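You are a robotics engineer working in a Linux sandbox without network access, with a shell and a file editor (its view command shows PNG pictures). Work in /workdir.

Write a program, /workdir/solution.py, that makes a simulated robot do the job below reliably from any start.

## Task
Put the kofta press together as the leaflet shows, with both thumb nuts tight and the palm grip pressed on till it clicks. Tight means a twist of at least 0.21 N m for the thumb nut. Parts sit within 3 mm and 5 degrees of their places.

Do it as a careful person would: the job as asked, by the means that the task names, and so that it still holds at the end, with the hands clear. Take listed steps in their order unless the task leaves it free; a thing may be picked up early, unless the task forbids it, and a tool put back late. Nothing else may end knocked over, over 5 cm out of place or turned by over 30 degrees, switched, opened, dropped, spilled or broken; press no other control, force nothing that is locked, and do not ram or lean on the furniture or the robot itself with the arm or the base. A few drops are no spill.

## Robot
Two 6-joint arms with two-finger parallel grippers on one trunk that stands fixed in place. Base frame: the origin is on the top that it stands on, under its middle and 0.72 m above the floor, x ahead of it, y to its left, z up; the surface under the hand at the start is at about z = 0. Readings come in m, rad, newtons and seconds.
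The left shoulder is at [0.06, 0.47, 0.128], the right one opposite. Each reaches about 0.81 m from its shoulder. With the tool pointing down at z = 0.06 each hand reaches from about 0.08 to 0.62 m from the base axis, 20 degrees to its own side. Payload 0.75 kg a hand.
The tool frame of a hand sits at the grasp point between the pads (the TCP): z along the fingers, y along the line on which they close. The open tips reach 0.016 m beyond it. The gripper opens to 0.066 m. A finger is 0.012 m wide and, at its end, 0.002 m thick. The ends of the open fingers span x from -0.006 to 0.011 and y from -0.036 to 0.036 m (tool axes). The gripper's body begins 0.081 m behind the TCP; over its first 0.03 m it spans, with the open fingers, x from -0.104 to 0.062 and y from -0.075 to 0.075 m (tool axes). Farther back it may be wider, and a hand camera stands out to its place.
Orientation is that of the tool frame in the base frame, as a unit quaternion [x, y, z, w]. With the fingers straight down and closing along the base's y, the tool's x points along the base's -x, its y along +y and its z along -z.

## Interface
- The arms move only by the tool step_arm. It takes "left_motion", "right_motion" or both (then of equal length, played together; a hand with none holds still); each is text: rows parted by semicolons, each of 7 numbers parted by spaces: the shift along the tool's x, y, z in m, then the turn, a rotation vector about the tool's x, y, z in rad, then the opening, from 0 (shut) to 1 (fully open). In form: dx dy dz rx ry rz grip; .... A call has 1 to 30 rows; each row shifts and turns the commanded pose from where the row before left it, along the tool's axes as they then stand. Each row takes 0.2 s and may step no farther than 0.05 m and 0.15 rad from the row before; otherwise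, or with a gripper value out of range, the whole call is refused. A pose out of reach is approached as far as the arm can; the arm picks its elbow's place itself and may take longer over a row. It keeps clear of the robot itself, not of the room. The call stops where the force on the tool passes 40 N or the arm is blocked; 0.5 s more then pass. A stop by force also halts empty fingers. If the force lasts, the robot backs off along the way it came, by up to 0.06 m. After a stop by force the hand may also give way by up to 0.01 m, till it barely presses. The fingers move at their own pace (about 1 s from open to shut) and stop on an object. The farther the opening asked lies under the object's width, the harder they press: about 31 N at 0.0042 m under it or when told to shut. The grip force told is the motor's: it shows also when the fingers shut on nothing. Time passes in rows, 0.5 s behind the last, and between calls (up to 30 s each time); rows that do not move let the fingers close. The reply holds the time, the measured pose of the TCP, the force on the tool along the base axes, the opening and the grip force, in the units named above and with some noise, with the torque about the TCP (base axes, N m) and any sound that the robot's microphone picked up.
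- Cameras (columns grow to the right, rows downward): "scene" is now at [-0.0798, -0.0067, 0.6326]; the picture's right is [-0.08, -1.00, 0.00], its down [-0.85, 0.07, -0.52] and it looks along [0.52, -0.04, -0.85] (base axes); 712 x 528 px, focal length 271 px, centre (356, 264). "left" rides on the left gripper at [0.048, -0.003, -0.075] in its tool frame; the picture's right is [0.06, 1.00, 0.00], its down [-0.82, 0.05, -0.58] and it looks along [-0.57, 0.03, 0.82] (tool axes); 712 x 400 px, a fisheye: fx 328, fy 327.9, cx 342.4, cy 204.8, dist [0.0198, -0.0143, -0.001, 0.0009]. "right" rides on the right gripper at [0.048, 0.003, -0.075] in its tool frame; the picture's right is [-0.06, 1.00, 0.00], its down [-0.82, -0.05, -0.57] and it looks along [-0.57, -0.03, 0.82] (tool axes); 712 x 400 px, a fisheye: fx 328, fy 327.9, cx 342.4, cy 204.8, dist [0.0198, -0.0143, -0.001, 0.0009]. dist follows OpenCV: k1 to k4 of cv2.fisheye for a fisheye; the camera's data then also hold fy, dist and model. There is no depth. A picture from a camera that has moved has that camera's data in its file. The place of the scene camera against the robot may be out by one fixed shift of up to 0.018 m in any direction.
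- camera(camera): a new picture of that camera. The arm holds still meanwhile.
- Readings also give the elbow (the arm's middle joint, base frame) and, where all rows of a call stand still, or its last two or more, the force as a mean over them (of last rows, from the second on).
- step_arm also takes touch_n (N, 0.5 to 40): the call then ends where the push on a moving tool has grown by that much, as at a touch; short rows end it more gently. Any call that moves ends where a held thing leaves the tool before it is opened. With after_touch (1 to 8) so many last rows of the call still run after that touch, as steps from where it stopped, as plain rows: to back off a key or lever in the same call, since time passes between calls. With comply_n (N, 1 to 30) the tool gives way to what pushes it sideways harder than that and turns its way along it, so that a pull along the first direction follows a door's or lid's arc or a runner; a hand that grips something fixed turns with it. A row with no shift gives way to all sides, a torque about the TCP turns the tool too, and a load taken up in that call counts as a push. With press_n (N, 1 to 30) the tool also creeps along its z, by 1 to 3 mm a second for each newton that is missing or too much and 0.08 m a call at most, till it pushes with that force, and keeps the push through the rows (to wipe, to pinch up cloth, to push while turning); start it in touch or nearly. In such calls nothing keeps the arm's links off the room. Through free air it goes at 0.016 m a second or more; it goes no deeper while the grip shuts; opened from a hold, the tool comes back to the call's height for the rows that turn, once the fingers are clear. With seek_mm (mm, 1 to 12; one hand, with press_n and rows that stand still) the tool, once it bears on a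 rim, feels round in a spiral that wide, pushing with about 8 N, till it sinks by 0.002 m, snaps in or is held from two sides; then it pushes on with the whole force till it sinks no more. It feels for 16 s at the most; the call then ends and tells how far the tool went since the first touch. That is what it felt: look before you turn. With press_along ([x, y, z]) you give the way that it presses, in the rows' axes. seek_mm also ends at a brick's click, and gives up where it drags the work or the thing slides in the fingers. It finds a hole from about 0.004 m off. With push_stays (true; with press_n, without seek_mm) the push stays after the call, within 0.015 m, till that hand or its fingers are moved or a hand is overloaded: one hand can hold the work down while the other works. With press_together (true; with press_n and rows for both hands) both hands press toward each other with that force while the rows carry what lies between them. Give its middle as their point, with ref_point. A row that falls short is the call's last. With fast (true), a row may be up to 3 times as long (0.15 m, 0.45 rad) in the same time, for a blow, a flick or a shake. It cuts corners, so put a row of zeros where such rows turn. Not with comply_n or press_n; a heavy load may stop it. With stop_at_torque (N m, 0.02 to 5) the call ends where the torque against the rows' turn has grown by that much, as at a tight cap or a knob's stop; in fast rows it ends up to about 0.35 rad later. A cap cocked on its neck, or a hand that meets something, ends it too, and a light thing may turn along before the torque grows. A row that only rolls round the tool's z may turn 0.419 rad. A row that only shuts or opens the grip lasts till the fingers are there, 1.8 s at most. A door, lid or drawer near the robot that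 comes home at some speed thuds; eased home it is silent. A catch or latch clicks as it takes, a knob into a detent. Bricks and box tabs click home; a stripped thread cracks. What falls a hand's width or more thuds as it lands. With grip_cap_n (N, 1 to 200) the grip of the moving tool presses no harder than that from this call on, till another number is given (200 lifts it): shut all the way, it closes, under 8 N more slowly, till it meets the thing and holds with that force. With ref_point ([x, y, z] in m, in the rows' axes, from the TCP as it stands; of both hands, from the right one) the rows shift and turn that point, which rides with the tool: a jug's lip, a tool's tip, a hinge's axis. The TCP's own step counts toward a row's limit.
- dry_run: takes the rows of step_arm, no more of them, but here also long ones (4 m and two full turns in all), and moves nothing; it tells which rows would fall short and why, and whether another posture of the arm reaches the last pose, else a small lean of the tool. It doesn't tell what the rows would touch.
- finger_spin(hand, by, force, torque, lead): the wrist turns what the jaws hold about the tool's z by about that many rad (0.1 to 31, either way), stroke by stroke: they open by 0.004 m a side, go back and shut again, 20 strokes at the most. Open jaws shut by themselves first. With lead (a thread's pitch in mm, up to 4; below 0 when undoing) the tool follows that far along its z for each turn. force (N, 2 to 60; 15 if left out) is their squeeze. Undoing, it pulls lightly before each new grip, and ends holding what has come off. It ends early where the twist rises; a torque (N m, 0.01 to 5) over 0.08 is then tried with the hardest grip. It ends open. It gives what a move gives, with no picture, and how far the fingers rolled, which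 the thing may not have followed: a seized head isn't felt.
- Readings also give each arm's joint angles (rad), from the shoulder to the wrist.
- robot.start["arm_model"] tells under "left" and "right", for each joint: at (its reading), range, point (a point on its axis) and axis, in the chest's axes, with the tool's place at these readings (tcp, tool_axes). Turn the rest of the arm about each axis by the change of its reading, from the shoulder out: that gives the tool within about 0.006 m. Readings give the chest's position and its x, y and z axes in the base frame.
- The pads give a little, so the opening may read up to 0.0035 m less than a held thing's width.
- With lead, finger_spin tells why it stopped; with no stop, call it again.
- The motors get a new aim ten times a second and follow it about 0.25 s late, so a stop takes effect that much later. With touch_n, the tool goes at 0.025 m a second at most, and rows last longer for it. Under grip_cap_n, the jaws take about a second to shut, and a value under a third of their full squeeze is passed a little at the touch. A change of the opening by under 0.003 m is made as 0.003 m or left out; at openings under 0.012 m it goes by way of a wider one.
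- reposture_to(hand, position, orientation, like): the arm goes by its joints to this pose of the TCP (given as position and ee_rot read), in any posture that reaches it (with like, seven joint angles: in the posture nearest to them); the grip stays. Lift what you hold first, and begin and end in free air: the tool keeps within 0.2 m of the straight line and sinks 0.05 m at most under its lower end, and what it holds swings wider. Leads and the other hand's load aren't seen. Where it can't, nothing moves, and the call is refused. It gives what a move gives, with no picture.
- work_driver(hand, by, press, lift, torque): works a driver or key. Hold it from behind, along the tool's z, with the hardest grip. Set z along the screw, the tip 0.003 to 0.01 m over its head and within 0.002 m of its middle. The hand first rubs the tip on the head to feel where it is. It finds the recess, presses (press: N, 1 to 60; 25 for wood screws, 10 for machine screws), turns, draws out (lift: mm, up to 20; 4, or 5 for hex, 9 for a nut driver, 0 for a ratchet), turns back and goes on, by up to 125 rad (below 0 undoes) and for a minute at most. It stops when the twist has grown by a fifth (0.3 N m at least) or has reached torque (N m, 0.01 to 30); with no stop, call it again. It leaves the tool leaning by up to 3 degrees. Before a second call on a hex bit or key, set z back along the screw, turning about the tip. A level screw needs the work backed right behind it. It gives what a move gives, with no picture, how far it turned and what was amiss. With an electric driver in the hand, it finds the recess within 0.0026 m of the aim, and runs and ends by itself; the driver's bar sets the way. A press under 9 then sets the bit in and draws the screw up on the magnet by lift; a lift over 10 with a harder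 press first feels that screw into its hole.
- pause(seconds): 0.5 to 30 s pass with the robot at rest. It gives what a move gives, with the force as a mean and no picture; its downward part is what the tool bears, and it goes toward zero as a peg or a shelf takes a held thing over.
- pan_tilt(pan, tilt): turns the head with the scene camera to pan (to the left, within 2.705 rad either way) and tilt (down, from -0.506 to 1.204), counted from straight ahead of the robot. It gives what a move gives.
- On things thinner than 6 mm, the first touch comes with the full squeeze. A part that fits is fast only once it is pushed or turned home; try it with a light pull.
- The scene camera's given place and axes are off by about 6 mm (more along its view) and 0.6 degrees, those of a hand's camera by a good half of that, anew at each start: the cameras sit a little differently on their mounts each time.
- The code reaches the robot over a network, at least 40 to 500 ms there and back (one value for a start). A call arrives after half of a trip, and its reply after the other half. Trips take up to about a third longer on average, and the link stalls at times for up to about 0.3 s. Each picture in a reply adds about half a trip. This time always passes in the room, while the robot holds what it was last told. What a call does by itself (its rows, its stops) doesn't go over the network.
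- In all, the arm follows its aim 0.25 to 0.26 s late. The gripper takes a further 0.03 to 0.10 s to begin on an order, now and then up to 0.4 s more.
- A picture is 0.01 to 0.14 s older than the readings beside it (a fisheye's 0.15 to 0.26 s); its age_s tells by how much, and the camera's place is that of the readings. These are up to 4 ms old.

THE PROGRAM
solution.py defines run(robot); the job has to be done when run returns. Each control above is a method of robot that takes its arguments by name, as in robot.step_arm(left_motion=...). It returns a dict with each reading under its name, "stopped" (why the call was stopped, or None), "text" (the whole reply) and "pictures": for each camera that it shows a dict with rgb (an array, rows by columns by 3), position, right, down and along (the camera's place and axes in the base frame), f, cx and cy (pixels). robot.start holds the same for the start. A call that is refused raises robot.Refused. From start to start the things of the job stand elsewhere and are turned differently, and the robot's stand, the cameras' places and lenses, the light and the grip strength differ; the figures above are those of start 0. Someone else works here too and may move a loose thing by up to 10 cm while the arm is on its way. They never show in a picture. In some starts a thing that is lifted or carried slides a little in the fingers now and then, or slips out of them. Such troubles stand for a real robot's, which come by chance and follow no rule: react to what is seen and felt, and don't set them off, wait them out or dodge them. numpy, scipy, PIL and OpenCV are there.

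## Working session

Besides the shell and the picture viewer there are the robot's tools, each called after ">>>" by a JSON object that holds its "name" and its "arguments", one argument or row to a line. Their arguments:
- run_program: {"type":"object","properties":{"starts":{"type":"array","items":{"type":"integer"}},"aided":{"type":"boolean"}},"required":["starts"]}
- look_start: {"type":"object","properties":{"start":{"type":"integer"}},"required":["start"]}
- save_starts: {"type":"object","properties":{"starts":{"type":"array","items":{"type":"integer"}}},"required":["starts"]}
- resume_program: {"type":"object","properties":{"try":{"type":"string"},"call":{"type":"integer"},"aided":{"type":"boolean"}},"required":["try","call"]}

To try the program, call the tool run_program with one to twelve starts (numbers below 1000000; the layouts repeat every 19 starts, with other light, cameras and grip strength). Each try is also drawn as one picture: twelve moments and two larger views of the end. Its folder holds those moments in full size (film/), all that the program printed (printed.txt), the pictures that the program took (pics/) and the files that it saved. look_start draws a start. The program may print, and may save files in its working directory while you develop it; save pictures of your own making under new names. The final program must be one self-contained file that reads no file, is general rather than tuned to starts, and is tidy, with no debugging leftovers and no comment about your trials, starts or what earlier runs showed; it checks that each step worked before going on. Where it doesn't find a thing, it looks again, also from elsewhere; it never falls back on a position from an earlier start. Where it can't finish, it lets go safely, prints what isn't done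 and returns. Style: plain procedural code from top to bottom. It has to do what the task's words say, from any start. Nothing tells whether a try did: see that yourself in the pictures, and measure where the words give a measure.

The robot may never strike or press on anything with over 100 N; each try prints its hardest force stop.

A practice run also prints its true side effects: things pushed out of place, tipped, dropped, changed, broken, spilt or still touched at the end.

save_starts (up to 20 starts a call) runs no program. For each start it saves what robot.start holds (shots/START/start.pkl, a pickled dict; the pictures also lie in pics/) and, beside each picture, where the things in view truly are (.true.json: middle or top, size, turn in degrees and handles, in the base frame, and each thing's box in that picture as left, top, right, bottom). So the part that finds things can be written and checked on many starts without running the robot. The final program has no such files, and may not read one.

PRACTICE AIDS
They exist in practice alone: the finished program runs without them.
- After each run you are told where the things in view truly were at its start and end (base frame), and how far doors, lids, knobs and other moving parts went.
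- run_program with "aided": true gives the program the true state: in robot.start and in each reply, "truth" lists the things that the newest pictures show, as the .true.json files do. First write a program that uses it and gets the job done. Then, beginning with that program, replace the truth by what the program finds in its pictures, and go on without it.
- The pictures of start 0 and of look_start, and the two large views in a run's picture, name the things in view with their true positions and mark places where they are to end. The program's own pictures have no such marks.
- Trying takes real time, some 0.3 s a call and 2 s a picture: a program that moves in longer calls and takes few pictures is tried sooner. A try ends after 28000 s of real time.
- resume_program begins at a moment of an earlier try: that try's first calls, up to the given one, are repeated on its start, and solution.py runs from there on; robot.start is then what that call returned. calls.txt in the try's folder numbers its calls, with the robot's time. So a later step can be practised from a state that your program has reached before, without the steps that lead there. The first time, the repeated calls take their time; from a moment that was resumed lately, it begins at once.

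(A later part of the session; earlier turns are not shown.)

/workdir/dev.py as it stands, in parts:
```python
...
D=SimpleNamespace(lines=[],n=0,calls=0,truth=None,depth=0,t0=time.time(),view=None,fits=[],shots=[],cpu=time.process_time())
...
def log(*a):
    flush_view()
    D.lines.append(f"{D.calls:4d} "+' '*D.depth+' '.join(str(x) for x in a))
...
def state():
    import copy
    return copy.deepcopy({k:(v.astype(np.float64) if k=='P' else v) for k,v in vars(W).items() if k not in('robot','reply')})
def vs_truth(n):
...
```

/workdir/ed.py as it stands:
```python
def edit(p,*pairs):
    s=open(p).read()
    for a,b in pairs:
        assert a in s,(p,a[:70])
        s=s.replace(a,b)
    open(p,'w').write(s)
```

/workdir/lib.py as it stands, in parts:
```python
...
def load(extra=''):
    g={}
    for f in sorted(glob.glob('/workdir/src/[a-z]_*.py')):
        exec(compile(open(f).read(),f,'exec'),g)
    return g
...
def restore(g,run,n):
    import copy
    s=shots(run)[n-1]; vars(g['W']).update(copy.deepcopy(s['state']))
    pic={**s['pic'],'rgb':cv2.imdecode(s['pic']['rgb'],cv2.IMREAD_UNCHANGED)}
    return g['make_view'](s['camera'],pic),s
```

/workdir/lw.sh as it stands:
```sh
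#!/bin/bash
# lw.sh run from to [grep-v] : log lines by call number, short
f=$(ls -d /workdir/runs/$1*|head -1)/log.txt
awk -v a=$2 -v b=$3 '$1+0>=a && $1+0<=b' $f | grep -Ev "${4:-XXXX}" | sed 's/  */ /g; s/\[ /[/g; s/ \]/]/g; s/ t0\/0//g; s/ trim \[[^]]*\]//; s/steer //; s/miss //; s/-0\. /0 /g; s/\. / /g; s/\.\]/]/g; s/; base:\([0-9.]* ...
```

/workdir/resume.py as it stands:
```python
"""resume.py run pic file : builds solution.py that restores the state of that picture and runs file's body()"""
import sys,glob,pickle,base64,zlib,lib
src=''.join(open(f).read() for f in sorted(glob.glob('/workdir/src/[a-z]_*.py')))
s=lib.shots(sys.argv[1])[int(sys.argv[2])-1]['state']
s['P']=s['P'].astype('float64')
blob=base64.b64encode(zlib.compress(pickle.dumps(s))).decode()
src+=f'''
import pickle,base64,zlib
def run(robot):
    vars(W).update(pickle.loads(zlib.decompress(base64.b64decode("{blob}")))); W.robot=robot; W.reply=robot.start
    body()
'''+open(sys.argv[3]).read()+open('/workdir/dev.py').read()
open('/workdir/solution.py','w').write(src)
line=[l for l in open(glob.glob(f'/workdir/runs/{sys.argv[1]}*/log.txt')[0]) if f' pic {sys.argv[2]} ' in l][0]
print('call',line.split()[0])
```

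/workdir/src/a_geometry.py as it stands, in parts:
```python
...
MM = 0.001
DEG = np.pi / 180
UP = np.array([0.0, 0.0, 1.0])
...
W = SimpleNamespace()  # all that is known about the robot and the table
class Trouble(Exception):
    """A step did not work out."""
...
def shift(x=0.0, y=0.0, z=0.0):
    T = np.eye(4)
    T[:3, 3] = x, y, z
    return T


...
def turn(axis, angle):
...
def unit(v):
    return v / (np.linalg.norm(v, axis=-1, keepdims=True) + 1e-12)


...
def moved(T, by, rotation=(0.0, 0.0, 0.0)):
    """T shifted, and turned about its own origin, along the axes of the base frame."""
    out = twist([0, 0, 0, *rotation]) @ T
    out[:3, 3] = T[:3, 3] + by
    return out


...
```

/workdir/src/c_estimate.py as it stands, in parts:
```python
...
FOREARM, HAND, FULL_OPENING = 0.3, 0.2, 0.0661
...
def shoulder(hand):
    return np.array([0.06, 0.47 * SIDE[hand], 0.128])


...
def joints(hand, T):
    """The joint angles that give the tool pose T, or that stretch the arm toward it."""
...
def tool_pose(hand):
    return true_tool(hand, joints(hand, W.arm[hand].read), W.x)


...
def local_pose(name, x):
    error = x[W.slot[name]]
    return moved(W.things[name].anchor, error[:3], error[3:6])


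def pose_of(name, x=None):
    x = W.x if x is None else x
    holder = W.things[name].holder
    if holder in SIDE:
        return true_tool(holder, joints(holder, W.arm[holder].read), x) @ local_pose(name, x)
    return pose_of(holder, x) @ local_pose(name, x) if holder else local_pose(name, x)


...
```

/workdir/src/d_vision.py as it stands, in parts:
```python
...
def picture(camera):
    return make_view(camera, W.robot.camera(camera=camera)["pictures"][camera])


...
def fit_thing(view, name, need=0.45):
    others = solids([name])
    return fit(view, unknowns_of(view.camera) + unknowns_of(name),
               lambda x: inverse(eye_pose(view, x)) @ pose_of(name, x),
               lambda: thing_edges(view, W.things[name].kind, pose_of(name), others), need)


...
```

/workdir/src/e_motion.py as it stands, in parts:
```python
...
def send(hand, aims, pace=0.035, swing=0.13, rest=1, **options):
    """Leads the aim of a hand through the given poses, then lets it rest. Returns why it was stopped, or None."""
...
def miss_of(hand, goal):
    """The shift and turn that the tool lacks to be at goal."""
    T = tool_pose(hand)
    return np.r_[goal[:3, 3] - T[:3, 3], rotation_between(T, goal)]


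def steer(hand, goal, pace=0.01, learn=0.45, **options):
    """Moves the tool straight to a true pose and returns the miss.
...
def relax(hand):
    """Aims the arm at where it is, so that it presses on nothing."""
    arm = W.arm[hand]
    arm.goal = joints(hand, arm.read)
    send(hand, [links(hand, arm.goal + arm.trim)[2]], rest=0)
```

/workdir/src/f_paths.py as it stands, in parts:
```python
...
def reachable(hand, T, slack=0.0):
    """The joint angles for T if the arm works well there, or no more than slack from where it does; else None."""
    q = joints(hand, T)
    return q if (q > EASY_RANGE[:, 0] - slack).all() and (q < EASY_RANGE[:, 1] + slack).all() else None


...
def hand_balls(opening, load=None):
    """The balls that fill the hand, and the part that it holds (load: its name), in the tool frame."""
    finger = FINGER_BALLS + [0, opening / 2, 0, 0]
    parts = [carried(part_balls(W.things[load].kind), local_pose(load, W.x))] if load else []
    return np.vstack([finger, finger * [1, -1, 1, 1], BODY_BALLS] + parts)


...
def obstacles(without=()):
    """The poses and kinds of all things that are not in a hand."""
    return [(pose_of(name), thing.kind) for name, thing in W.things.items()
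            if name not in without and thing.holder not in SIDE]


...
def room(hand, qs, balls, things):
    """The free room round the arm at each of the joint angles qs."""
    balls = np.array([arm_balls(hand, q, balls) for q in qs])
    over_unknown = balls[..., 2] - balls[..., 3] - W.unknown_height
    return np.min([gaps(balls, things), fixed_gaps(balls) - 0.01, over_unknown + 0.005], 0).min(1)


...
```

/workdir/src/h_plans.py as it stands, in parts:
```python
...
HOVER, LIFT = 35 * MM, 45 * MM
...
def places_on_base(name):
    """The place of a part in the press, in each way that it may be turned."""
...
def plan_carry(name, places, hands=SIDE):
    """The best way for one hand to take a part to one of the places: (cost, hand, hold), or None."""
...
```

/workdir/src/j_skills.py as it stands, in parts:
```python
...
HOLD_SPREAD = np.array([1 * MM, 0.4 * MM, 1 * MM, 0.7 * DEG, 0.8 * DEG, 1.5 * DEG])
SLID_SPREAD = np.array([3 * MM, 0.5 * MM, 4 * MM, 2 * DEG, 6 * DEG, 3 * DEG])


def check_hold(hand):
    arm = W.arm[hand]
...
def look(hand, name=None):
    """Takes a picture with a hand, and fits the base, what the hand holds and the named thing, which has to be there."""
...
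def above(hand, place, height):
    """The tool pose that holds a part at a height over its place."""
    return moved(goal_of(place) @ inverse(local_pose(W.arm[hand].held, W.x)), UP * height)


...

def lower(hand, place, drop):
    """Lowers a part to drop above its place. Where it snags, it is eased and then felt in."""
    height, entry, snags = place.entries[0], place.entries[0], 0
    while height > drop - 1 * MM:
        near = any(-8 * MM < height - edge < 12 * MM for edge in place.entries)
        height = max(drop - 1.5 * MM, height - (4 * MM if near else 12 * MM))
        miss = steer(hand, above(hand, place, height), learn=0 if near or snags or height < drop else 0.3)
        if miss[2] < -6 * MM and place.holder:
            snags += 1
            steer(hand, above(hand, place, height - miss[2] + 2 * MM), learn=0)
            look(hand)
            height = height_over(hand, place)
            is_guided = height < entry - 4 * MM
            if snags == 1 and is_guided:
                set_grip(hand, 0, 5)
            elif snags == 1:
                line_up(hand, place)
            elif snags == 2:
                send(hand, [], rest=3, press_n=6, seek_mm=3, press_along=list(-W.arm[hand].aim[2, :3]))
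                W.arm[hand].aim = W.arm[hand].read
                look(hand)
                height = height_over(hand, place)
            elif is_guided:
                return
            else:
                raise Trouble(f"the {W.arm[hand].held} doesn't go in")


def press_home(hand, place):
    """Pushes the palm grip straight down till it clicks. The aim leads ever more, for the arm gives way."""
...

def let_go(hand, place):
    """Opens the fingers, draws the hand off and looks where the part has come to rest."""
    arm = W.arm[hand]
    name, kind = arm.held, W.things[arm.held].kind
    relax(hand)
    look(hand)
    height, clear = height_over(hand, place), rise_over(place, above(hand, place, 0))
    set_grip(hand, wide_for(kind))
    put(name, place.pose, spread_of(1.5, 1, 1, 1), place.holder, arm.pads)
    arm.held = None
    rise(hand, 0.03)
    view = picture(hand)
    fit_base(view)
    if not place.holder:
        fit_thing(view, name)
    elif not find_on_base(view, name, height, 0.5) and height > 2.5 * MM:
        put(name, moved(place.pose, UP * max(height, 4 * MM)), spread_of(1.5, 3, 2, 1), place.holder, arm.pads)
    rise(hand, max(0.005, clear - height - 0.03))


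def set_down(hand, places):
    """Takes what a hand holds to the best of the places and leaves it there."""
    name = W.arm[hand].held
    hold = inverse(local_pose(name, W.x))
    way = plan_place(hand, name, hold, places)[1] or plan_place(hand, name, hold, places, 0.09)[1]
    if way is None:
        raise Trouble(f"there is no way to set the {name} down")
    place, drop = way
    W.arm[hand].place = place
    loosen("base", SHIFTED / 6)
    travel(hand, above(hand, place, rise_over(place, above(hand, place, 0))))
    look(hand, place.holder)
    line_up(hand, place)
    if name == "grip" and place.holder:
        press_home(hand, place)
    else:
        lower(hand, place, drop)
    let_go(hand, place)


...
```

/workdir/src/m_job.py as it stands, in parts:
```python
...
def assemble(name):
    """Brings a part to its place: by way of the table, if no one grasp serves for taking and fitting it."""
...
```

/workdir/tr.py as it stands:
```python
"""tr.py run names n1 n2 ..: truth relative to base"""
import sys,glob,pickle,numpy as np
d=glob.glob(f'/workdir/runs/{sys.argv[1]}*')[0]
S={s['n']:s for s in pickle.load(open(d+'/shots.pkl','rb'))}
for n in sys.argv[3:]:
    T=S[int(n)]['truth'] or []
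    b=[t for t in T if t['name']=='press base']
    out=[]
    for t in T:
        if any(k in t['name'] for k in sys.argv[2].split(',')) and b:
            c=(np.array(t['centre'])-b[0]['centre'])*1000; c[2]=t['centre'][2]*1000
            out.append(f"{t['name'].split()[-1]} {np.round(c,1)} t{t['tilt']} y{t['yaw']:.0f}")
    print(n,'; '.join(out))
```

View /workdir/v/a.png

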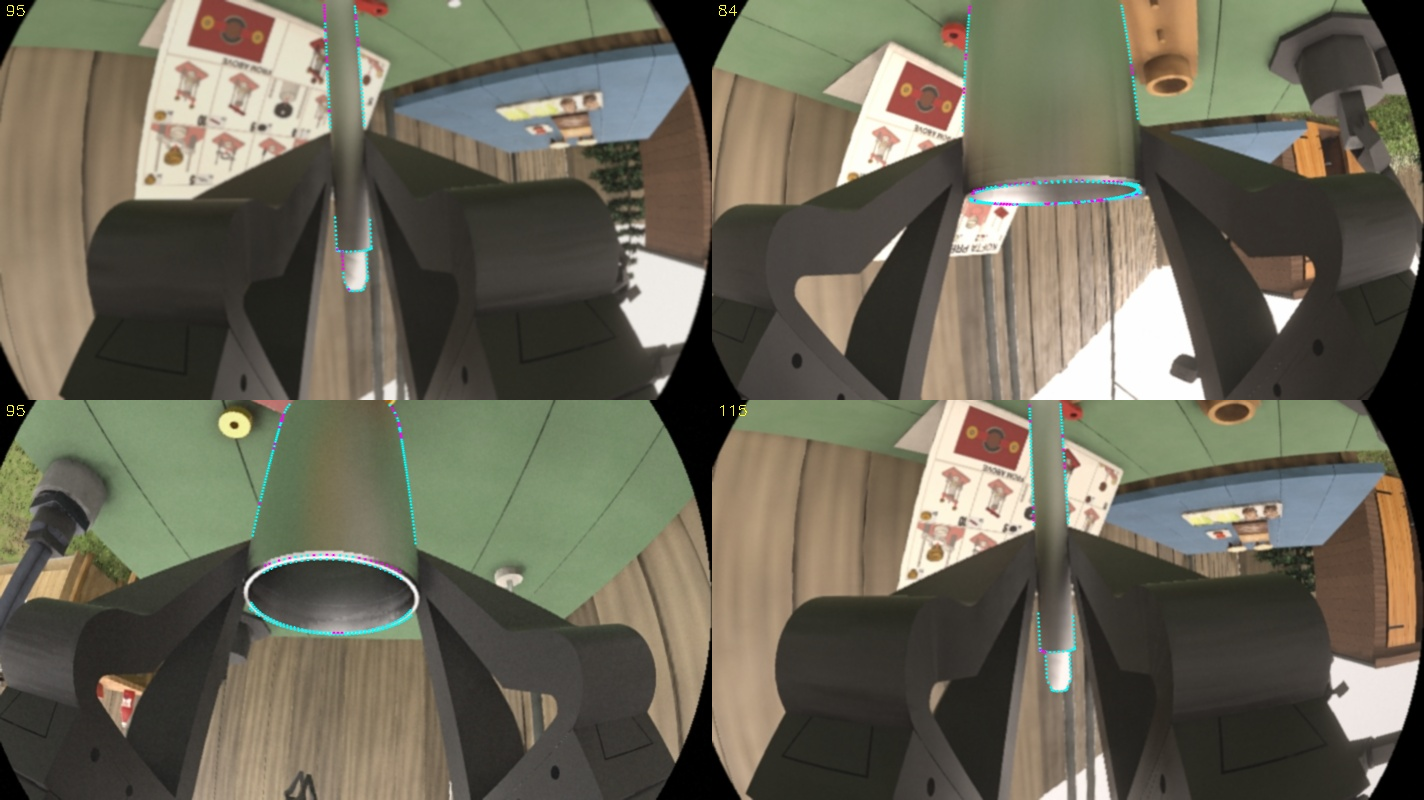

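```bash
cd /workdir && ./lw.sh 018_start5 622 633 "" 150; python tr.py 018_start5 "piston,guide" 150 151 152 153; f=runs/018_start2/log.txt; awk '$1>=600 && $1<=708' $f | grep -E "roll|pic|RUN" | sed 's/  */ /g; s/base:[^;]*;//' | cut -c1-120 | head -50; python - <<'E'
import re
L=[l for l in open('/workdir/runs/018_start2/log.txt') if l.split()[0].isdigit() and int(l.split()[0])>=708]
cur=[]
for l in L:
    m=re.search(r' twist (\S+) F',l)
    if m: cur.append(round(float(m[1])*100))
    if ' tight ' in l: print(l.split('tight ')[1].split('(')[0],' '.join(map(str,cur))); cur=[]
E
```

```text
 622 z=211.1 [-1.1 0.4 -0.4 0.2 0.1 -0.1] F [3 -4 6]
 623 z=199.1 [-1.3 0.2 -12.2 1.3 1.3 0.1] F [3 -2 10]
 624 z=213.3 [0.6 -1.5 1.5 0 0 0.2] F [-4 4 -4]
 625 pic 151 left guide:0.90 e[5 9 0] L[0.3 0 0 0.1 0 -0.1]; base:0.78
 626 grip 0 -> 55.2 5.9N
 627 z=207.9 [-0.9 0.2 -2.4 0.4 0.3 -0.2] F [2 -2 9]
 628 >> step_arm ['stopped in row 4 (left hand): the held thing left the tool; the commanded pose is now the measured one']
 628 TROUBLE the left arm was stopped: stopped in row 4 (left hand): the held thing left the tool; the commanded pose is now the measured one
 628 TROUBLE the left arm was stopped: stopped in row 4 (left hand): the held thing left the tool; the commanded pose is now the measured one
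 628 TROUBLE the left arm was stopped: stopped in row 4 (left hand): the held thing left the tool; the commanded pose is now the measured one
 628 RECOVER 
 630 grip 0 -> 51.6 31.5N
 630 PUT_ASIDE left
 631 z=223.8 [-0.2 -0.7 4.2 -0.3 0 0.2] F [-4 4 -3]
 632 z=251.5 [-1.3 0.2 4 -0.3 0 0.1] F [-4 5 -4]
 633 pic 152 left guide:0.91 e[4 9 0] t3/3 L[-2.5 0.2 -12.9 -0.7 2.9 0.3]; base:0.81
 633 SET_DOWN left
 633 TROUBLE there is no way to set the guide down
 633 TROUBLE there is no way to set the guide down
 633 TROUBLE there is no way to set the guide down
 633 RECOVER 
150 piston [  0.   0. 169.] t1 y-16; guide [  0.   0. 223.] t0 y150
151 piston [  0.   2. 146.] t1 y-16; guide [ -1.   2. 199.] t0 y150
152 piston [  2.   0. 195.] t1 y-16; guide [  3.  -1. 248.] t3 y152
153 piston [  2.   0. 201.] t2 y-16; guide [  4.  -1. 254.] t3 y152
 600 RUN_DOWN nut
 603 pic 150 right  nut:0.91 e[-1 5 1] t0/0 L[ 0. 0.7 0.2 -0. 0. 0. ];
 606 pic 151 right  nut:0.96 e[-1 5 1] t0/0 L[-0.1 0.7 0.3 -0. 0. -0. ];
 611 roll 5.40 twist 0.05 False
 613 roll -5.39 twist -0.01 False
 614 pic 152 right  nut:0.93 e[0 5 1] t0/0 L[ 0.2 0.4 0.3 -0.1 -0. 0. ];
 618 roll 5.40 twist 0.08 False
 620 roll -5.39 twist 0.04 False
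 621 pic 153 right  nut:0.95 e[0 5 1] t0/0 L[ 0.1 0.4 0. -0.1 -0. 0. ];
 625 roll 5.40 twist 0.02 False
 627 roll -5.40 twist -0.01 False
 628 pic 154 right  nut:0.95 e[0 5 1] t0/0 L[-0.2 0.3 0. -0.1 -0. 0. ];
 631 roll 5.40 twist 0.02 False
 633 roll -5.40 twist -0.02 False
 634 pic 155 right  nut:0.96 e[0 5 1] t0/0 L[ 0. 0.3 0. -0. -0. 0. ];
 637 roll 5.40 twist 0.04 False
 639 roll -5.39 twist -0.02 False
 640 pic 156 right  nut:0.95 e[0 5 1] t0/0 L[ 0.4 0.2 -0.1 -0.1 0. 0. ];
 644 roll 5.40 twist 0.0 False
 646 roll -5.40 twist 0.01 False
 647 pic 157 right  nut:0.94 e[0 5 1] t0/0 L[ 0.3 0.3 0. -0.1 0. 0. ];
 651 roll 0.99 twist 0.01 False
 653 RUN_DOWN nut 2
 655 pic 158 right  nut 2:0.85 e[-2 4 1] t0/0 L[-0.5 0.2 -0.2 -0. -0. 0. ];
 658 pic 159 right  nut 2:0.88 e[-2 4 1] t0/0 L[-0.6 0.3 -0.2 -0. -0. -0. ];
 663 roll 5.40 twist 0.02 False
 665 roll -5.39 twist 0.01 False
 666 pic 160 right  nut 2:0.91 e[-2 4 1] t0/0 L[-0.3 0.3 0.2 -0. -0. 0. ];
 669 roll 5.40 twist 0.07 False
 671 roll -5.39 twist -0.01 False
 672 pic 161 right  nut 2:0.93 e[-2 4 1] t0/0 L[-0.3 0.3 -0.1 -0.1 -0.1 0. ];
 675 roll 5.40 twist 0.05 False
 677 roll -5.39 twist 0.0 False
 678 pic 162 right  nut 2:0.90 e[-2 4 1] t0/0 L[-0.4 0.2 0.1 -0. -0.1 0. ];
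 681 roll 5.40 twist 0.07 False
 683 roll -5.40 twist -0.01 False
 684 pic 163 right  nut 2:0.88 e[-2 4 1] t0/0 L[-0.4 -0. -0.1 -0. -0.1 0. ];
 687 roll 5.40 twist 0.05 False
 689 roll -5.39 twist -0.01 False
 690 pic 164 right  nut 2:0.90 e[-2 4 0] t0/0 L[-0.4 -0. -0.2 0. -0.1 0. ];
 694 roll 5.40 twist 0.02 False
 696 roll -5.39 twist -0.04 False
 697 pic 165 right  nut 2:0.84 e[-2 5 0] t0/0 L[-0.4 0.1 0.1 -0. -0.1 0. ];
 700 roll 5.40 twist 0.07 False
 702 roll -5.39 twist -0.02 False
 703 pic 166 right  nut 2:0.83 e[-2 5 0] t0/0 L[-0.3 0.2 0.1 -0. -0.1 0. ];
 706 roll 5.40 twist -0.09 True
nut 2  5 14 3 -6 0 6 10 10 11 19 13 18 18 15 22 18 17 15 18 17 17 19 16
nut  10 4 5 6 4 12 10 11 8 9 9 13 11 10 11 8 14 9 12 12 8 13 14 9 13 14 14 17 15 16 15 12 14 17 15 15 15 16 21 17 19 16 19 16 19 18 15
nut 2  22 22 25 31 30 36 35 39 35 37 38 43
nut  16 23 19 19 17 15 20 19 20 22
nut 2  -6 -3 6 24 26 29 35 30 36 39 35 43
nut  20 22 20 23 24 28 19 21 30 29 24 27 28 30 30 30 33 31 32 29 33 34 32 36 34 28 30 35 28 32 34 33
nut 2  -12 -11 -12 -3 8 18 26 35 37 43
nut  28 29 34 38 40
nut 2  -2 -1 -12 1 15 29 38 36 46
nut  11 11 12 14 18 12 18 29 13 17 13 16 14 22 20 17
nut 2  7 -2 -8 -3 10 32 36 45
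nut  29 27 28 24 25 27 22 20 17 13
nut 2  -11 -4 -8 0 14 28 34 40
nut  32 26 33 29 31 23 23 22 18 18 19
nut 2  1 -2 -4 5 15 22 34 37 46
nut  35 33 35 40
nut 2  -8 -5 -2 -4 12 26 36 44
nut  33 36 39 44
nut 2  -1 -3 -2 1 13 25 34 34 44
nut  30 39 38 39 31 31 34 33 25 38 30 27
nut 2  -8 -5 0 3 15 30 34 41
```

```bash
cd /workdir && grep -E "^ *(61[0-2]|60[0-9]) " runs/018_start3/log.txt | grep -E "pic|PICK|travel" | cut -c1-170; grep -E "^ *(47[0-4]) " runs/018_start2/log.txt | grep -E "pic" | cut -c1-170; grep -E "^ *(63[0-3]) " runs/018_start0/log.txt | grep -E "pic" | cut -c1-170
cat > t14.py <<'E'
import lib,numpy as np,time
np.set_printoptions(precision=3,suppress=True,linewidth=150)
g=lib.load(); globals().update(g)
import sys
def dbg_travel(run,n,hand,name):
    v,s=lib.restore(g,run,n)
    plan=plan_carry(name,places_on_base(name)); print('plan',plan and plan[:2])
    hand,hold=plan[1:]
    goal=pose_of(name)@hold@shift(z=-HOVER)
    balls=hand_balls(FULL_OPENING); q=joints(hand,goal)
    print('goal',goal[:3,3],'room',room(hand,[joints(hand,tool_pose(hand)),q],balls,obstacles()))
    for up in (0,.02,.04,.09,.15,.22):
        print(up,[np.round(room(hand,[joints(hand,moved(goal,UP*up+unit((shoulder(hand)-goal[:3,3])*[1,1,0])*b))],balls,obstacles())[0],3) for b in (0,.05,.12)])
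dbg_travel('018_start3',int(sys.argv[1]),'right','guide')
E
```

```text
 604   travel right [ 236.7 -168.8  273.8] tilt 0 miss [ 1.3 -1.4 -1.2]
 605  pic 160 right base:0.80 e[-6 0 0] t0/0; guide:none;
 607   travel right [ 270. -560.  340.] tilt 10 miss [2.6 3.1 2.9]
 608 pic 161 scene base:0.85 e[-6 0 0] t0/0; guide:0.73 e[-7 2 -1] t0/0;
 611   travel right [  91.5 -118.6  182.5] tilt 0 miss [0.9 0.5 0.3]
 612  pic 162 right base:0.74 e[-6 0 0] t0/0; guide:0.00 e[-7 2 -1] t0/0; guide:0.75 e[-6 0 -1] t0/0;
 612  PICK guide right tilt 0 q=[1.5 0.4 1.7 0.  1.  0.9] cpu 195 real 2176
 474  pic 116 left yoke:0.80 e[-5 5 1] t1/1 L[-0.3  0.  -0.5  5.1 -0.  -6.5];
 631 pic 146 left base:0.80 e[8 0 0] t0/0; guide:0.90 e[8 1 0] t1/1 L[-1.3 -0.9  2.7 -0.   0.9 -0. ];
 633  pic 147 left base:0.60 e[7 0 0] t0/0; yoke:0.88 e[12 -3 0] t0/0;
```

```bash
cd /workdir && cat >> t14.py <<'E'
v,s=lib.restore(g,'018_start0',100); fit_thing(v,'piston')
hand='right'; balls=hand_balls(0.026); T=tool_pose(hand); print('tool',T[:3,3],joints(hand,T),'piston',pose_of('piston')[:3,3])
for up in (0,.005,.02,.04,.09,.15,.22):
    print(up,[(np.round(room(hand,[joints(hand,P)],balls,obstacles())[0],3),reachable(hand,P,0.08) is not None) for b in (0,.05,.12) for P in [moved(T,UP*up+unit((shoulder(hand)-T[:3,3])*[1,1,0])*b)]])
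v,s=lib.restore(g,'018_start0',147)
t=time.time(); print(plan_carry('yoke',places_on_base('yoke')),time.time()-t)
W.x[W.slot['guide']]=0; print(local_pose('guide',W.x)[:3,3])
t=time.time(); print(plan_carry('yoke',places_on_base('yoke'))[:2],time.time()-t)
E
OMP_NUM_THREADS=1 python t14.py 162 2>&1 | sed 's/np.float64//g'
```

```text
plan ((0.05854442182522998), 'right')
goal [ 0.108 -0.033  0.057] room [0.058 0.008]
0 [(0.008), (0.015), (0.046)]
0.02 [(0.008), (0.015), (0.064)]
0.04 [(0.009), (0.016), (0.064)]
0.09 [(0.028), (0.038), (0.078)]
0.15 [(0.038), (0.041), (0.078)]
0.22 [(0.046), (0.051), (0.087)]
tool [ 0.159 -0.154  0.129] [ 1.453  0.526  1.443 -0.36   2.082  2.735] piston [ 0.16  -0.159  0.   ]
0 [((0.007), True), ((-0.003), True), ((0.027), True)]
0.005 [((0.007), True), ((0.001), True), ((0.032), True)]
0.02 [((0.009), True), ((0.016), True), ((0.044), True)]
0.04 [((0.023), False), ((0.034), True), ((0.054), True)]
0.09 [((0.068), False), ((0.06), False), ((0.076), False)]
0.15 [((0.083), False), ((0.084), False), ((0.095), False)]
0.22 [((0.093), False), ((0.084), False), ((0.095), False)]
None 1.7072422504425049
[0.    0.    0.151]
((0.03608482412579336), 'left') 0.09381675720214844
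```

```bash
cd /workdir && ./lw.sh 018_start2 1262 1284 "" 130 | tail -22; cat src/k_drag.py
```

```text
1264 z=238.9 [-0.1 -0.7 -0.4 0 -0.3 0] F [3 6 2]
1265 z=238.4 [-1 0.7 0.7 0.2 0.2 0] F [4 7 3]
1266 z=237.9 [-0.1 -0.3 1 0 0.1 -0.2] F [2 3 0]
1267 pic 217 right grip:0.85 e[-2 3 1] L[1.6 -0.1 -0.7 0.1 -0.2 -0]; base:0.87
1267 PRESS_HOME right
1268 z=232.0 [0.4 1.1 1.2 0.1 0 -0.1] F [3 6 3]
1269 z=225.3 [0.6 1.1 -1.2 0.1 0 -0.2] F [2 3 3]
1270 z=219.7 [0.8 1.5 -6.4 -0.3 0.3 -0] F [0 2 9]
1271 z=216.5 [1.1 1.9 -9.6 -0.9 0.6 -0] F [-2 -4 14]
1272 z=213.5 [1.2 2.3 -12.5 -1.2 0.8 -0] F [-2 -3 18]
1273 z=210.4 [1.4 2.6 -15.5 -1.5 1 -0] F [-4 -5 17]
1274 z=207.4 [1.5 3.1 -17.9 -1.8 1.2 0] F [-5 -6 18]
1275 >> step_arm ['heard: snap']
1275 z=204.0 [0.4 1.5 -11.1 -1 0.7 0] F [-2 -4 11]
1275 LET_GO right
1277 pic 218 right grip:0.95 e[-1 2 1] t4/0 L[5.3 0 -11.1 0.3 3.5 -0.1]; base:0.81
1278 grip 54 -> 54.2 0.1N
1279 z=244.6 [-0.1 1.3 -0.8 0.1 0.3 -0.1] F [-3 -5 -3]
1280 pic 219 right base:0.86 e[-1 4 0]; grip:0.81 e[-1 4 -1] L[-0.5 0.2 -0.7 0 0.1 -0];
1281 z=250.8 [0.3 0.8 -0.6 0.1 0.1 -0] F [-1 -1 -3]
1283 travel right [270 -560 340] tilt 10 [-6.3 2.3 3.9]
1283 END cpu 186.720903014 real 4315.2661921978
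# ---------------------------------------------------------------- bringing the base within reach

UPRIGHT_REACH = 0.51  # how far from a shoulder a tool can stand upright over a rod
TRAIL = 0.18  # pulled by a rod, the base follows like a trailer of this length
PLATE_BALLS = np.array([(x, y, 10, 15) for x in range(-75, 76, 25) for y in range(-40, 41, 20)]) * MM


def farthest_rod(T):
    """How far the worst of the rods and the middle of a base at T is from its nearer shoulder."""
    points = apply(T, np.outer((-ROD_X, 0, ROD_X), (1, 0, 0)))
    return np.min([distance_from(hand, points) for hand in SIDE], 0).max()


def trailed(T, rod, way):
    """The poses that a base at T goes through when its rod at x = rod is moved by way."""
    poses, count = [T], int(np.linalg.norm(way) / 0.02) + 1
    for _ in range(count):
        ahead = apply(poses[-1], [rod, 0, 0]) + way / count
        line = (ahead - apply(poses[-1], [rod - np.sign(rod) * TRAIL, 0, 0])) * np.sign(rod)
        poses.append(shift(*ahead) @ turn("z", np.arctan2(line[1], line[0])) @ shift(-rod))
    return poses


def plan_tow_grasp(rod, poses, things):
    """The hand, and its hold on the base, that can lead a rod along the poses of the base: (hand, hold) or None."""
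    options, balls = [], hand_balls(40 * MM)
    way = [apply(T, [rod, 0, 0]) - apply(poses[0], [rod, 0, 0]) for T in poses]
    for hand, yaw, tilt in itertools.product(SIDE, np.array([0, 20, -20, 40, -40]) * DEG, np.array([55, 65, 45]) * DEG):
        pads = apply(poses[0], [rod, 0, 48 * MM])
        tool = shift(*pads) @ pointing(outward(hand, pads) + yaw, tilt) @ shift(PAD[0, 3])
        tools = [tool @ shift(z=-HOVER)] + [moved(tool, step) for step in way] + [moved(tool, way[-1]) @ shift(z=-HOVER)]
        qs = [reachable(hand, T) for T in tools]
        if all(q is not None for q in qs):
            options.append((max(map(strain, qs)) + 0.5 * abs(yaw) + abs(tilt - 55 * DEG), hand, tool, qs))
    for _, hand, tool, qs in sorted(options, key=lambda option: option[0]):
        if room(hand, qs, balls, things).min() > 12 * MM and all(
                room(hand, [q], balls, [(T, "base")])[0] > 6 * MM for q, T in zip(qs, poses[:1] + poses + poses[-1:])):
            return hand, inverse(poses[0]) @ tool
    return None


def plan_tow():
    """The easiest pull that brings the base within reach: (rod, poses, hand, hold, the parts in the way)."""
    T, steps = pose_of("base"), np.arange(-0.3, 0.31, 0.02)
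    names = [name for name in W.things if "base" not in unknowns_of(name)]
    pulls = [(rod, trailed(T, rod, np.array([x, y, 0]))) for rod in (-ROD_X, ROD_X) for x in steps for y in steps
             if 0.01 < np.hypot(x, y) < 0.3]
    pulls = [(rod, poses) for rod, poses in pulls if farthest_rod(poses[-1]) < UPRIGHT_REACH - 0.012]
    options = []
    for rod, poses in pulls:
        swept = np.array([carried(PLATE_BALLS, pose) for pose in poses])
        cost, in_the_way = 0.1 * len(poses) + 20 * max(0, farthest_rod(poses[-1]) - UPRIGHT_REACH + 0.035), []
        for name in names:
            free = gaps(swept, [(pose_of(name), W.things[name].kind)]).min(1)
            if (free < np.minimum(free[0] - 1 * MM, 10 * MM + 1.5 * MM * np.arange(len(poses)))).any():
                in_the_way.append(name)
            cost += 1 if name in in_the_way else 15 * max(0, 0.04 - free[-1])
        if fixed_gaps(swept).min() > 0.06 and all(W.things[name].kind in GRASPS for name in in_the_way):
            options.append((cost, rod, poses, in_the_way))
    for _, rod, poses, in_the_way in sorted(options, key=lambda option: option[0]):
        grasp = plan_tow_grasp(rod, poses, obstacles(["base"] + in_the_way))
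        if grasp:
            return rod, poses, *grasp, in_the_way
    raise Trouble("the base is out of reach and can't be pulled nearer")


def drag(hand, hold, rod, poses):
    """Pulls the base by a rod along the poses. The aim has to lead, for the arm gives way."""
    arm = W.arm[hand]
    way = apply(poses[-1], [rod, 0, 0]) - apply(poses[0], [rod, 0, 0])
    close_in(hand, "base", hold, 8 * MM, 40 * MM)
    start, lead = tool_pose(hand), np.zeros(6)
    try:
        for _ in range(len(poses) * 3 + 12):
            done = (tool_pose(hand) - start)[:3, 3] @ unit(way)
            if done > np.linalg.norm(way) - 3 * MM:
                break
            goal = moved(start, unit(way) * min(done + 15 * MM, np.linalg.norm(way)))
            steer(hand, moved(goal, lead[:3], lead[3:]), learn=0)
            miss = miss_of(hand, goal)
            lead += 0.5 * (miss - np.r_[unit(way) * 3 * MM, 0, 0, 0])
            lead = lead.clip(*np.outer((-1, 1), (0.07, 0.07, 0.015, 0.15, 0.15, 0.15)))
    finally:
        gone = (tool_pose(hand) - start)[:3, 3] * [1, 1, 0]
        put("base", trailed(pose_of("base"), rod, gone)[-1], spread_of(8, 0.2, 0.05, 5))
        relax(hand)
        set_grip(hand, 40 * MM)
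    steer(hand, tool_pose(hand) @ shift(z=-HOVER), learn=0)
    locate_base()


def bring_base():
    """Sees to it that both rods can be reached from straight above, first clearing the base's way of parts."""
    for _ in range(10):
        if farthest_rod(pose_of("base")) < UPRIGHT_REACH + (0.025 if is_seated("cup") else 0):
            return
        rod, poses, hand, hold, in_the_way = plan_tow()
        if in_the_way:
            keep_off = [(T, "base") for T in poses + [poses[-1] @ shift(*(hold @ shift(z=-0.12))[:2, 3])]]
            name = in_the_way[0]
            locate(name)
            ahead = [on_table(poses[-1] @ shift(z=0.15) @ turn("z", yaw)) for yaw in YAWS]
            hand, hold, spot = plan_relay(name, ahead, keep_off)
            pick(hand, name, hold)
            set_down(hand, spot)
        else:
            drag(hand, hold, rod, poses)
    raise Trouble("the base doesn't come within reach")
```

```bash
cd /workdir && python - <<'E'
from ed import edit
s=open('src/j_skills.py').read()
a=s.index('def lower(hand, place, drop):'); b=s.index('def let_go(')
s=s[:a]+'''def push_down(hand, end, give, edges=(), till_click=False):
    """Moves the tool straight down to the pose end. Returns how far above it the tool comes to a halt.

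    The arm yields and twists under a push, so its aim leads ever more: by up to give, but only a little at the end
    and at the edges, which are the heights where a part may stand on a rim.
    """
    lead = np.zeros(6)
    while True:
        height = -miss_of(hand, end)[2]
        nearest = min([abs(height - edge) for edge in edges] + [1.0])
        most = 2 * MM if height < HOME else 8 * MM if nearest < RIM else give
        if height < 0.5 * MM or lead[2] < -most or W.arm[hand].force[2] > 35 or (till_click and W.clicked):
            return height
        step = 4 * MM if nearest < 12 * MM or lead[2] < -3 * MM else 12 * MM
        goal = moved(end, UP * max(height - step, -1.5 * MM))
        steer(hand, moved(goal, lead[:3], lead[3:]), learn=0)
        lead += 0.5 * miss_of(hand, goal).clip(-LEAD_STEP, LEAD_STEP)


def lower(hand, place, drop):
    """Lowers a part to drop above its place. It is pushed through a tight fit, and felt in where it stands on a rim."""
    arm = W.arm[hand]
    for attempt in range(5):
        edges = [entry - drop for entry in place.entries]
        height = push_down(hand, above(hand, place, drop), 50 * MM if place.holder else 4 * MM, edges)
        if height < HOME or not place.holder or min(abs(height - edge) for edge in edges) > RIM:
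            return
        relax(hand)
        if attempt % 2:
            send(hand, [], rest=3, press_n=6, seek_mm=3, press_along=list(-arm.aim[2, :3]))
            arm.aim = arm.read
            look(hand)
        else:
            for up in (6, 5, 4):
                steer(hand, above(hand, place, drop + height + up * MM))
                look(hand)
    raise Trouble(f"the {arm.held} doesn't go in")


'''+s[b:]
s=s.replace('''SLID_SPREAD = np.array([3 * MM, 0.5 * MM, 4 * MM, 2 * DEG, 6 * DEG, 3 * DEG])
''','''SLID_SPREAD = np.array([3 * MM, 0.5 * MM, 4 * MM, 2 * DEG, 6 * DEG, 3 * DEG])
LEAD_STEP = np.array([3 * MM, 3 * MM, 6 * MM, 1 * DEG, 1 * DEG, 1 * DEG])
HOME, RIM = 2.2 * MM, 3.3 * MM  # how near to its place, or to an opening, a part is taken to rest on it
''')
s=s.replace('''    if name == "grip" and place.holder:
        press_home(hand, place)
    else:
        lower(hand, place, drop)
''','''    lower(hand, place, drop)
''')
open('src/j_skills.py','w').write(s)
E
cat > e1.py <<'E'
def tru():
    picture('right'); T={t['name'].split()[-1]:t for t in D.truth}; b=np.array(T['base']['centre'])
    log('TRUE',*[f"{k} {np.rint((np.array(T[k]['centre'])-b*[1,1,0])*1000)} t{T[k]['tilt']} y{T[k]['yaw']}" for k in ('barrel','piston','guide') if k in T])

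def body():
    hand='right'; place=W.arm[hand].place; P0=place.pose
    for e in (7.5,11,4,20,15,30,0):
        log('=== spin',e)
        place.pose=P0@turn('z',e*DEG)
        for h in (90,86,84): steer(hand, above(hand, place, h*MM))
        h=push_down(hand,above(hand,place,58*MM),3*MM,[22*MM,12*MM]); log('RESULT',h/MM); tru()
        if h>3*MM: break
        for h in np.arange(66*MM,0.095,8*MM): steer(hand, above(hand, place, h),learn=0.2)
    lower(hand,place,0.0); tru()
    let_go(hand,place); tru()
    assemble('guide'); tru()
E
python resume.py 018_start3 93 e1.py
```

```text
call 370
```

>>> {"name": "resume_program", "arguments": {
  "try": "018_start3",
  "call": 370,
  "aided": true
}}

```text
start 3: the program ran to its end; ended at 1037 s after 115 calls; force stops 0; side effects: none; picture: runs/020_start3/film.png
truly, at the start (base frame, m): press base middle [0.291, -0.099, 0.096], turned 70.0 degrees; drip cup middle [0.605, -0.152, 0.01], turned -73.0 degrees; leg sleeve middle [0.498, -0.037, 0.025], turned 113.0 degrees; leg sleeve middle [0.533, -0.101, 0.025], turned -157.0 degrees; ring cradle middle [0.431, 0.174, 0.02], turned -68.0 degrees; brass nozzle middle [0.173, 0.334, 0.022], turned -12.0 degrees; steel barrel middle [0.472, -0.321, 0.04], turned 87.0 degrees; piston middle [0.192, -0.275, 0.066], turned -57.0 degrees; barrel guide middle [0.297, -0.475, 0.009], turned -52.0 degrees; yoke bar middle [0.515, 0.207, 0.02], turned -68.0 degrees; thumb nut middle [0.469, -0.431, 0.007], turned 91.0 degrees; thumb nut middle [0.32, -0.32, 0.007], turned -108.0 degrees; palm grip middle [0.648, -0.372, 0.014], turned 145.0 degrees; drying board middle [0.255, 0.194, 0.022], turned -69.0 degrees; wooden rest middle [0.468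, 0.189, 0.008], turned -68.0 degrees; leaflet middle [0.708, 0.199, 0.133], turned -84.0 degrees
truly, at the end (base frame, m): press base middle [0.291, -0.099, 0.096], turned 70.0 degrees; drip cup middle [0.291, -0.1, 0.026], turned 87.0 degrees; leg sleeve middle [0.269, -0.157, 0.041], turned 146.0 degrees; leg sleeve middle [0.313, -0.041, 0.041], turned -148.0 degrees; ring cradle middle [0.292, -0.1, 0.07], turned -110.0 degrees; brass nozzle middle [0.292, -0.099, 0.068], turned -166.0 degrees; steel barrel middle [0.292, -0.099, 0.118], turned 126.0 degrees; piston middle [0.292, -0.099, 0.146], turned -59.0 degrees; barrel guide middle [0.292, -0.099, 0.16], turned 3.0 degrees; yoke bar middle [0.514, 0.208, 0.02], turned -68.0 degrees; thumb nut middle [0.469, -0.431, 0.007], turned 91.0 degrees; thumb nut middle [0.32, -0.32, 0.007], turned -108.0 degrees; palm grip middle [0.648, -0.372, 0.014], turned 145.0 degrees; drying board middle [0.255, 0.194, 0.022], turned -69.0 degrees; wooden rest middle [0.468, 0.189, 0.008], turned -68.0 degrees
cpu 8
```

```bash
cd /workdir; ./lw.sh 020_start3 0 200 "pic |travel" 120 | sed 's/z=\([0-9.]*\) \[\S* \S* \(\S*\) \(\S* \S*\) \S*\] F \[\S* \S* /\1 \2 (\3) F/' | awk '{printf "%s | ", $0} /TRUE|LOWER|LET_GO|PICK/{print ""}' | cut -c1-1400
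```

```text
 0 === spin 7.5 |  1 269.0 0 (0 -0.3) F-4] |  2 265.0 0.3 (0.2 0) F3] |  3 263.0 0.8 (0 0.1) F2] |  4 258.2 0.1 (0 0.1) F2] |  5 254.2 -0.6 (0 0.2) F3] |  6 250.5 -1.1 (-0.2 0.1) F3] |  7 246.9 1.7 (-0.1 0.1) F3] |  8 241.7 -0.3 (-0.1 0) F1] |  9 238.1 -0.8 (0.1 -0.2) F2] |  10 235.1 -0.9 (0 -0.1) F2] |  10 RESULT -1.0244094913750557 |  11 TRUE barrel [1 0 118] t0 y126.0 piston [0 0 200] t0 y-55.0 guide [6 -376 9] t0 y-52.0 | 
 12 245.0 -0.1 (-0.2 0) F-4] |  13 253.0 -1.4 (-0.2 0) F-4] |  14 261.0 -0.6 (-0.2 0) F-2] |  15 269.0 0.2 (0.3 -0.1) F-4] |  15 === spin 11 |  16 269.0 0.5 (-0.1 0) F2] |  17 265.0 0.5 (0 -0.1) F3] |  18 263.0 -0.4 (0 -0.1) F2] |  19 259.3 0.2 (0 -0.1) F4] |  20 255.2 0 (0.1 0.2) F3] |  21 251.3 -2.3 (-0.1 0) F2] |  22 248.5 0.9 (-0.1 -0.1) F2] |  23 243.4 0.3 (-0.1 -0.1) F3] |  24 239.2 0.3 (0.1 0.2) F3] |  25 235.7 -1.4 (0.1 0.2) F2] |  25 RESULT 0.10075981825469205 |  26 TRUE barrel [1 0 118] t0 y126.0 piston [1 0 202] t0 y-51.0 guide [6 -376 9] t0 y-52.0 | 
 27 245.0 -0.1 (0.1 0.1) F-4] |  28 253.0 -0.5 (0 0.2) F-4] |  29 261.0 -1.3 (0 0.2) F-5] |  30 269.0 -1.1 (0 0.2) F-5] |  30 === spin 4 |  31 269.0 -0.9 (-0.1 -0.2) F-1] |  32 265.0 -1.4 (-0.1 -0.2) F3] |  33 263.0 1.8 (0.1 0.2) F2] |  34 257.2 0.3 (-0.1 0.4) F3] |  35 253.1 -0.5 (0.1 0.1) F2] |  36 249.4 -3.6 (-0.2 0.4) F6] |  37 247.1 -5.3 (-0.8 0.6) F10] |  37 RESULT 15.461285690797881 |  38 TRUE barrel [1 0 118] t0 y126.0 piston [1 -1 217] t0 y-58.0 guide [6 -376 9] t0 y-52.0 | 
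 38 LOWER right | 
 39 248.2 -3.8 (-0.8 0.6) F7] |  40 246.1 -5.8 (-0.8 0.5) F5] |  41 244.1 -5.6 (-1 0.6) F13] |  42 240.9 -8.2 (-1.2 0.7) F12] |  43 238.7 -8.4 (-1.4 0.9) F7] |  44 235.6 -8.2 (-1.2 0.9) F10] |  45 232.0 -10.1 (-1.4 1) F12] |  46 229.1 -9 (-1.4 1) F12] |  47 225.2 -10.8 (-1.6 0.8) F11] |  48 222.1 -11.1 (-1.6 0.8) F12] |  49 218.7 -11.7 (-1.6 0.8) F12] |  50 215.3 -12.8 (-1.7 0.8) F12] |  51 212.1 -11.2 (-1.5 0.6) F12] |  52 207.7 -12.9 (-1.6 1) F11] |  53 204.4 -11 (-1.5 1) F12] |  54 199.8 -13.6 (-1.5 1.1) F12] |  55 196.8 -9.4 (-1.4 1.1) F12] |  56 191.2 -11.3 (-1.4 1) F12] |  57 187.3 -12 (-1.3 0.8) F12] |  58 183.8 -10.9 (-1.3 0.8) F11] |  59 179.4 -9.3 (-1.3 0.9) F12] |  60 174.5 -10.2 (-1.3 0.9) F12] |  61 170.4 -10.6 (-1.3 0.8) F12] |  62 TRUE barrel [1 0 118] t0 y126.0 piston [1 0 146] t0 y-59.0 guide [6 -376 9] t0 y-52.0 | 
 62 LET_GO right | 
 65 grip 26 -> 25.5 0.1N |  66 210.7 1.5 (0.1 0.1) F-3] |  68 243.8 -1.9 (-0.2 0.1) F-2] |  69 277.9 -0.1 (-0.1 0) F-3] |  70 TRUE barrel [1 0 118] t0 y126.0 piston [1 0 146] t0 y-59.0 guide [6 -376 9] t0 y-52.0 | 
 70 ASSEMBLE guide |  70 LOCATE guide |  73 PICK guide right tilt 0 q=[0 -0.1 2.5 0 0.8 -0] cpu 4 real 169 | 
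 76 47.0 -0.2 (-0.3 -0.2) F1] |  77 40.0 -0.4 (0.2 0) F4] |  79 36.0 -0.3 (-0.3 0.2) F2] |  80 26.0 -0.1 (0.1 0.1) F2] |  81 22.0 -0.1 (0.1 -0.1) F2] |  82 grip 0 -> 54.5 31.0N |  83 66.7 -1.4 (0 -0.1) F-4] |  84 SET_DOWN right |  88 243.6 1.6 (0.2 0.3) F1] |  89 239.6 0.6 (0.2 0.3) F3] |  91 237.6 -0.3 (-0.1 -0.1) F3] |  92 236.6 -1.4 (-0.1 -0.1) F2] |  93 235.6 -1.4 (-0.1 -0.2) F1] |  94 235.1 0.4 (0.1 0.2) F-1] |  95 234.6 0.2 (0.3 0.1) F2] |  96 LOWER right | 
 97 230.7 0.5 (0.2 -0.1) F3] |  98 226.4 0.5 (0.3 -0.2) F2] |  99 222.3 0.3 (0.1 -0.3) F1] |  100 218.3 0.7 (0 -0.3) F2] |  101 214.1 -0.4 (0.1 -0.1) F1] |  102 210.6 -0.4 (0.1 -0.1) F2] |  103 206.9 0.1 (0.2 -0.2) F1] |  104 194.7 -0.1 (0.2 -0.1) F2] |  105 182.8 1.3 (0 0.1) F2] |  106 178.0 0.1 (-0.1 0.2) F1] |  107 174.3 -1.8 (0 0.1) F2] |  108 171.4 -1.7 (-0.1 0.2) F5] |  108 LET_GO right | 
 111 grip 66 -> 66.0 0.1N |  112 203.2 0.7 (0.2 0) F-3] |  114 251.4 -1.2 (-0.1 -0.1) F-3] |  115 TRUE barrel [1 0 118] t0 y126.0 piston [1 0 146] t0 y-59.0 guide [1 0 160] t0 y3.0 | 
 115 END cpu 7.8305841329999994 real 246.77960228919983 | 
```

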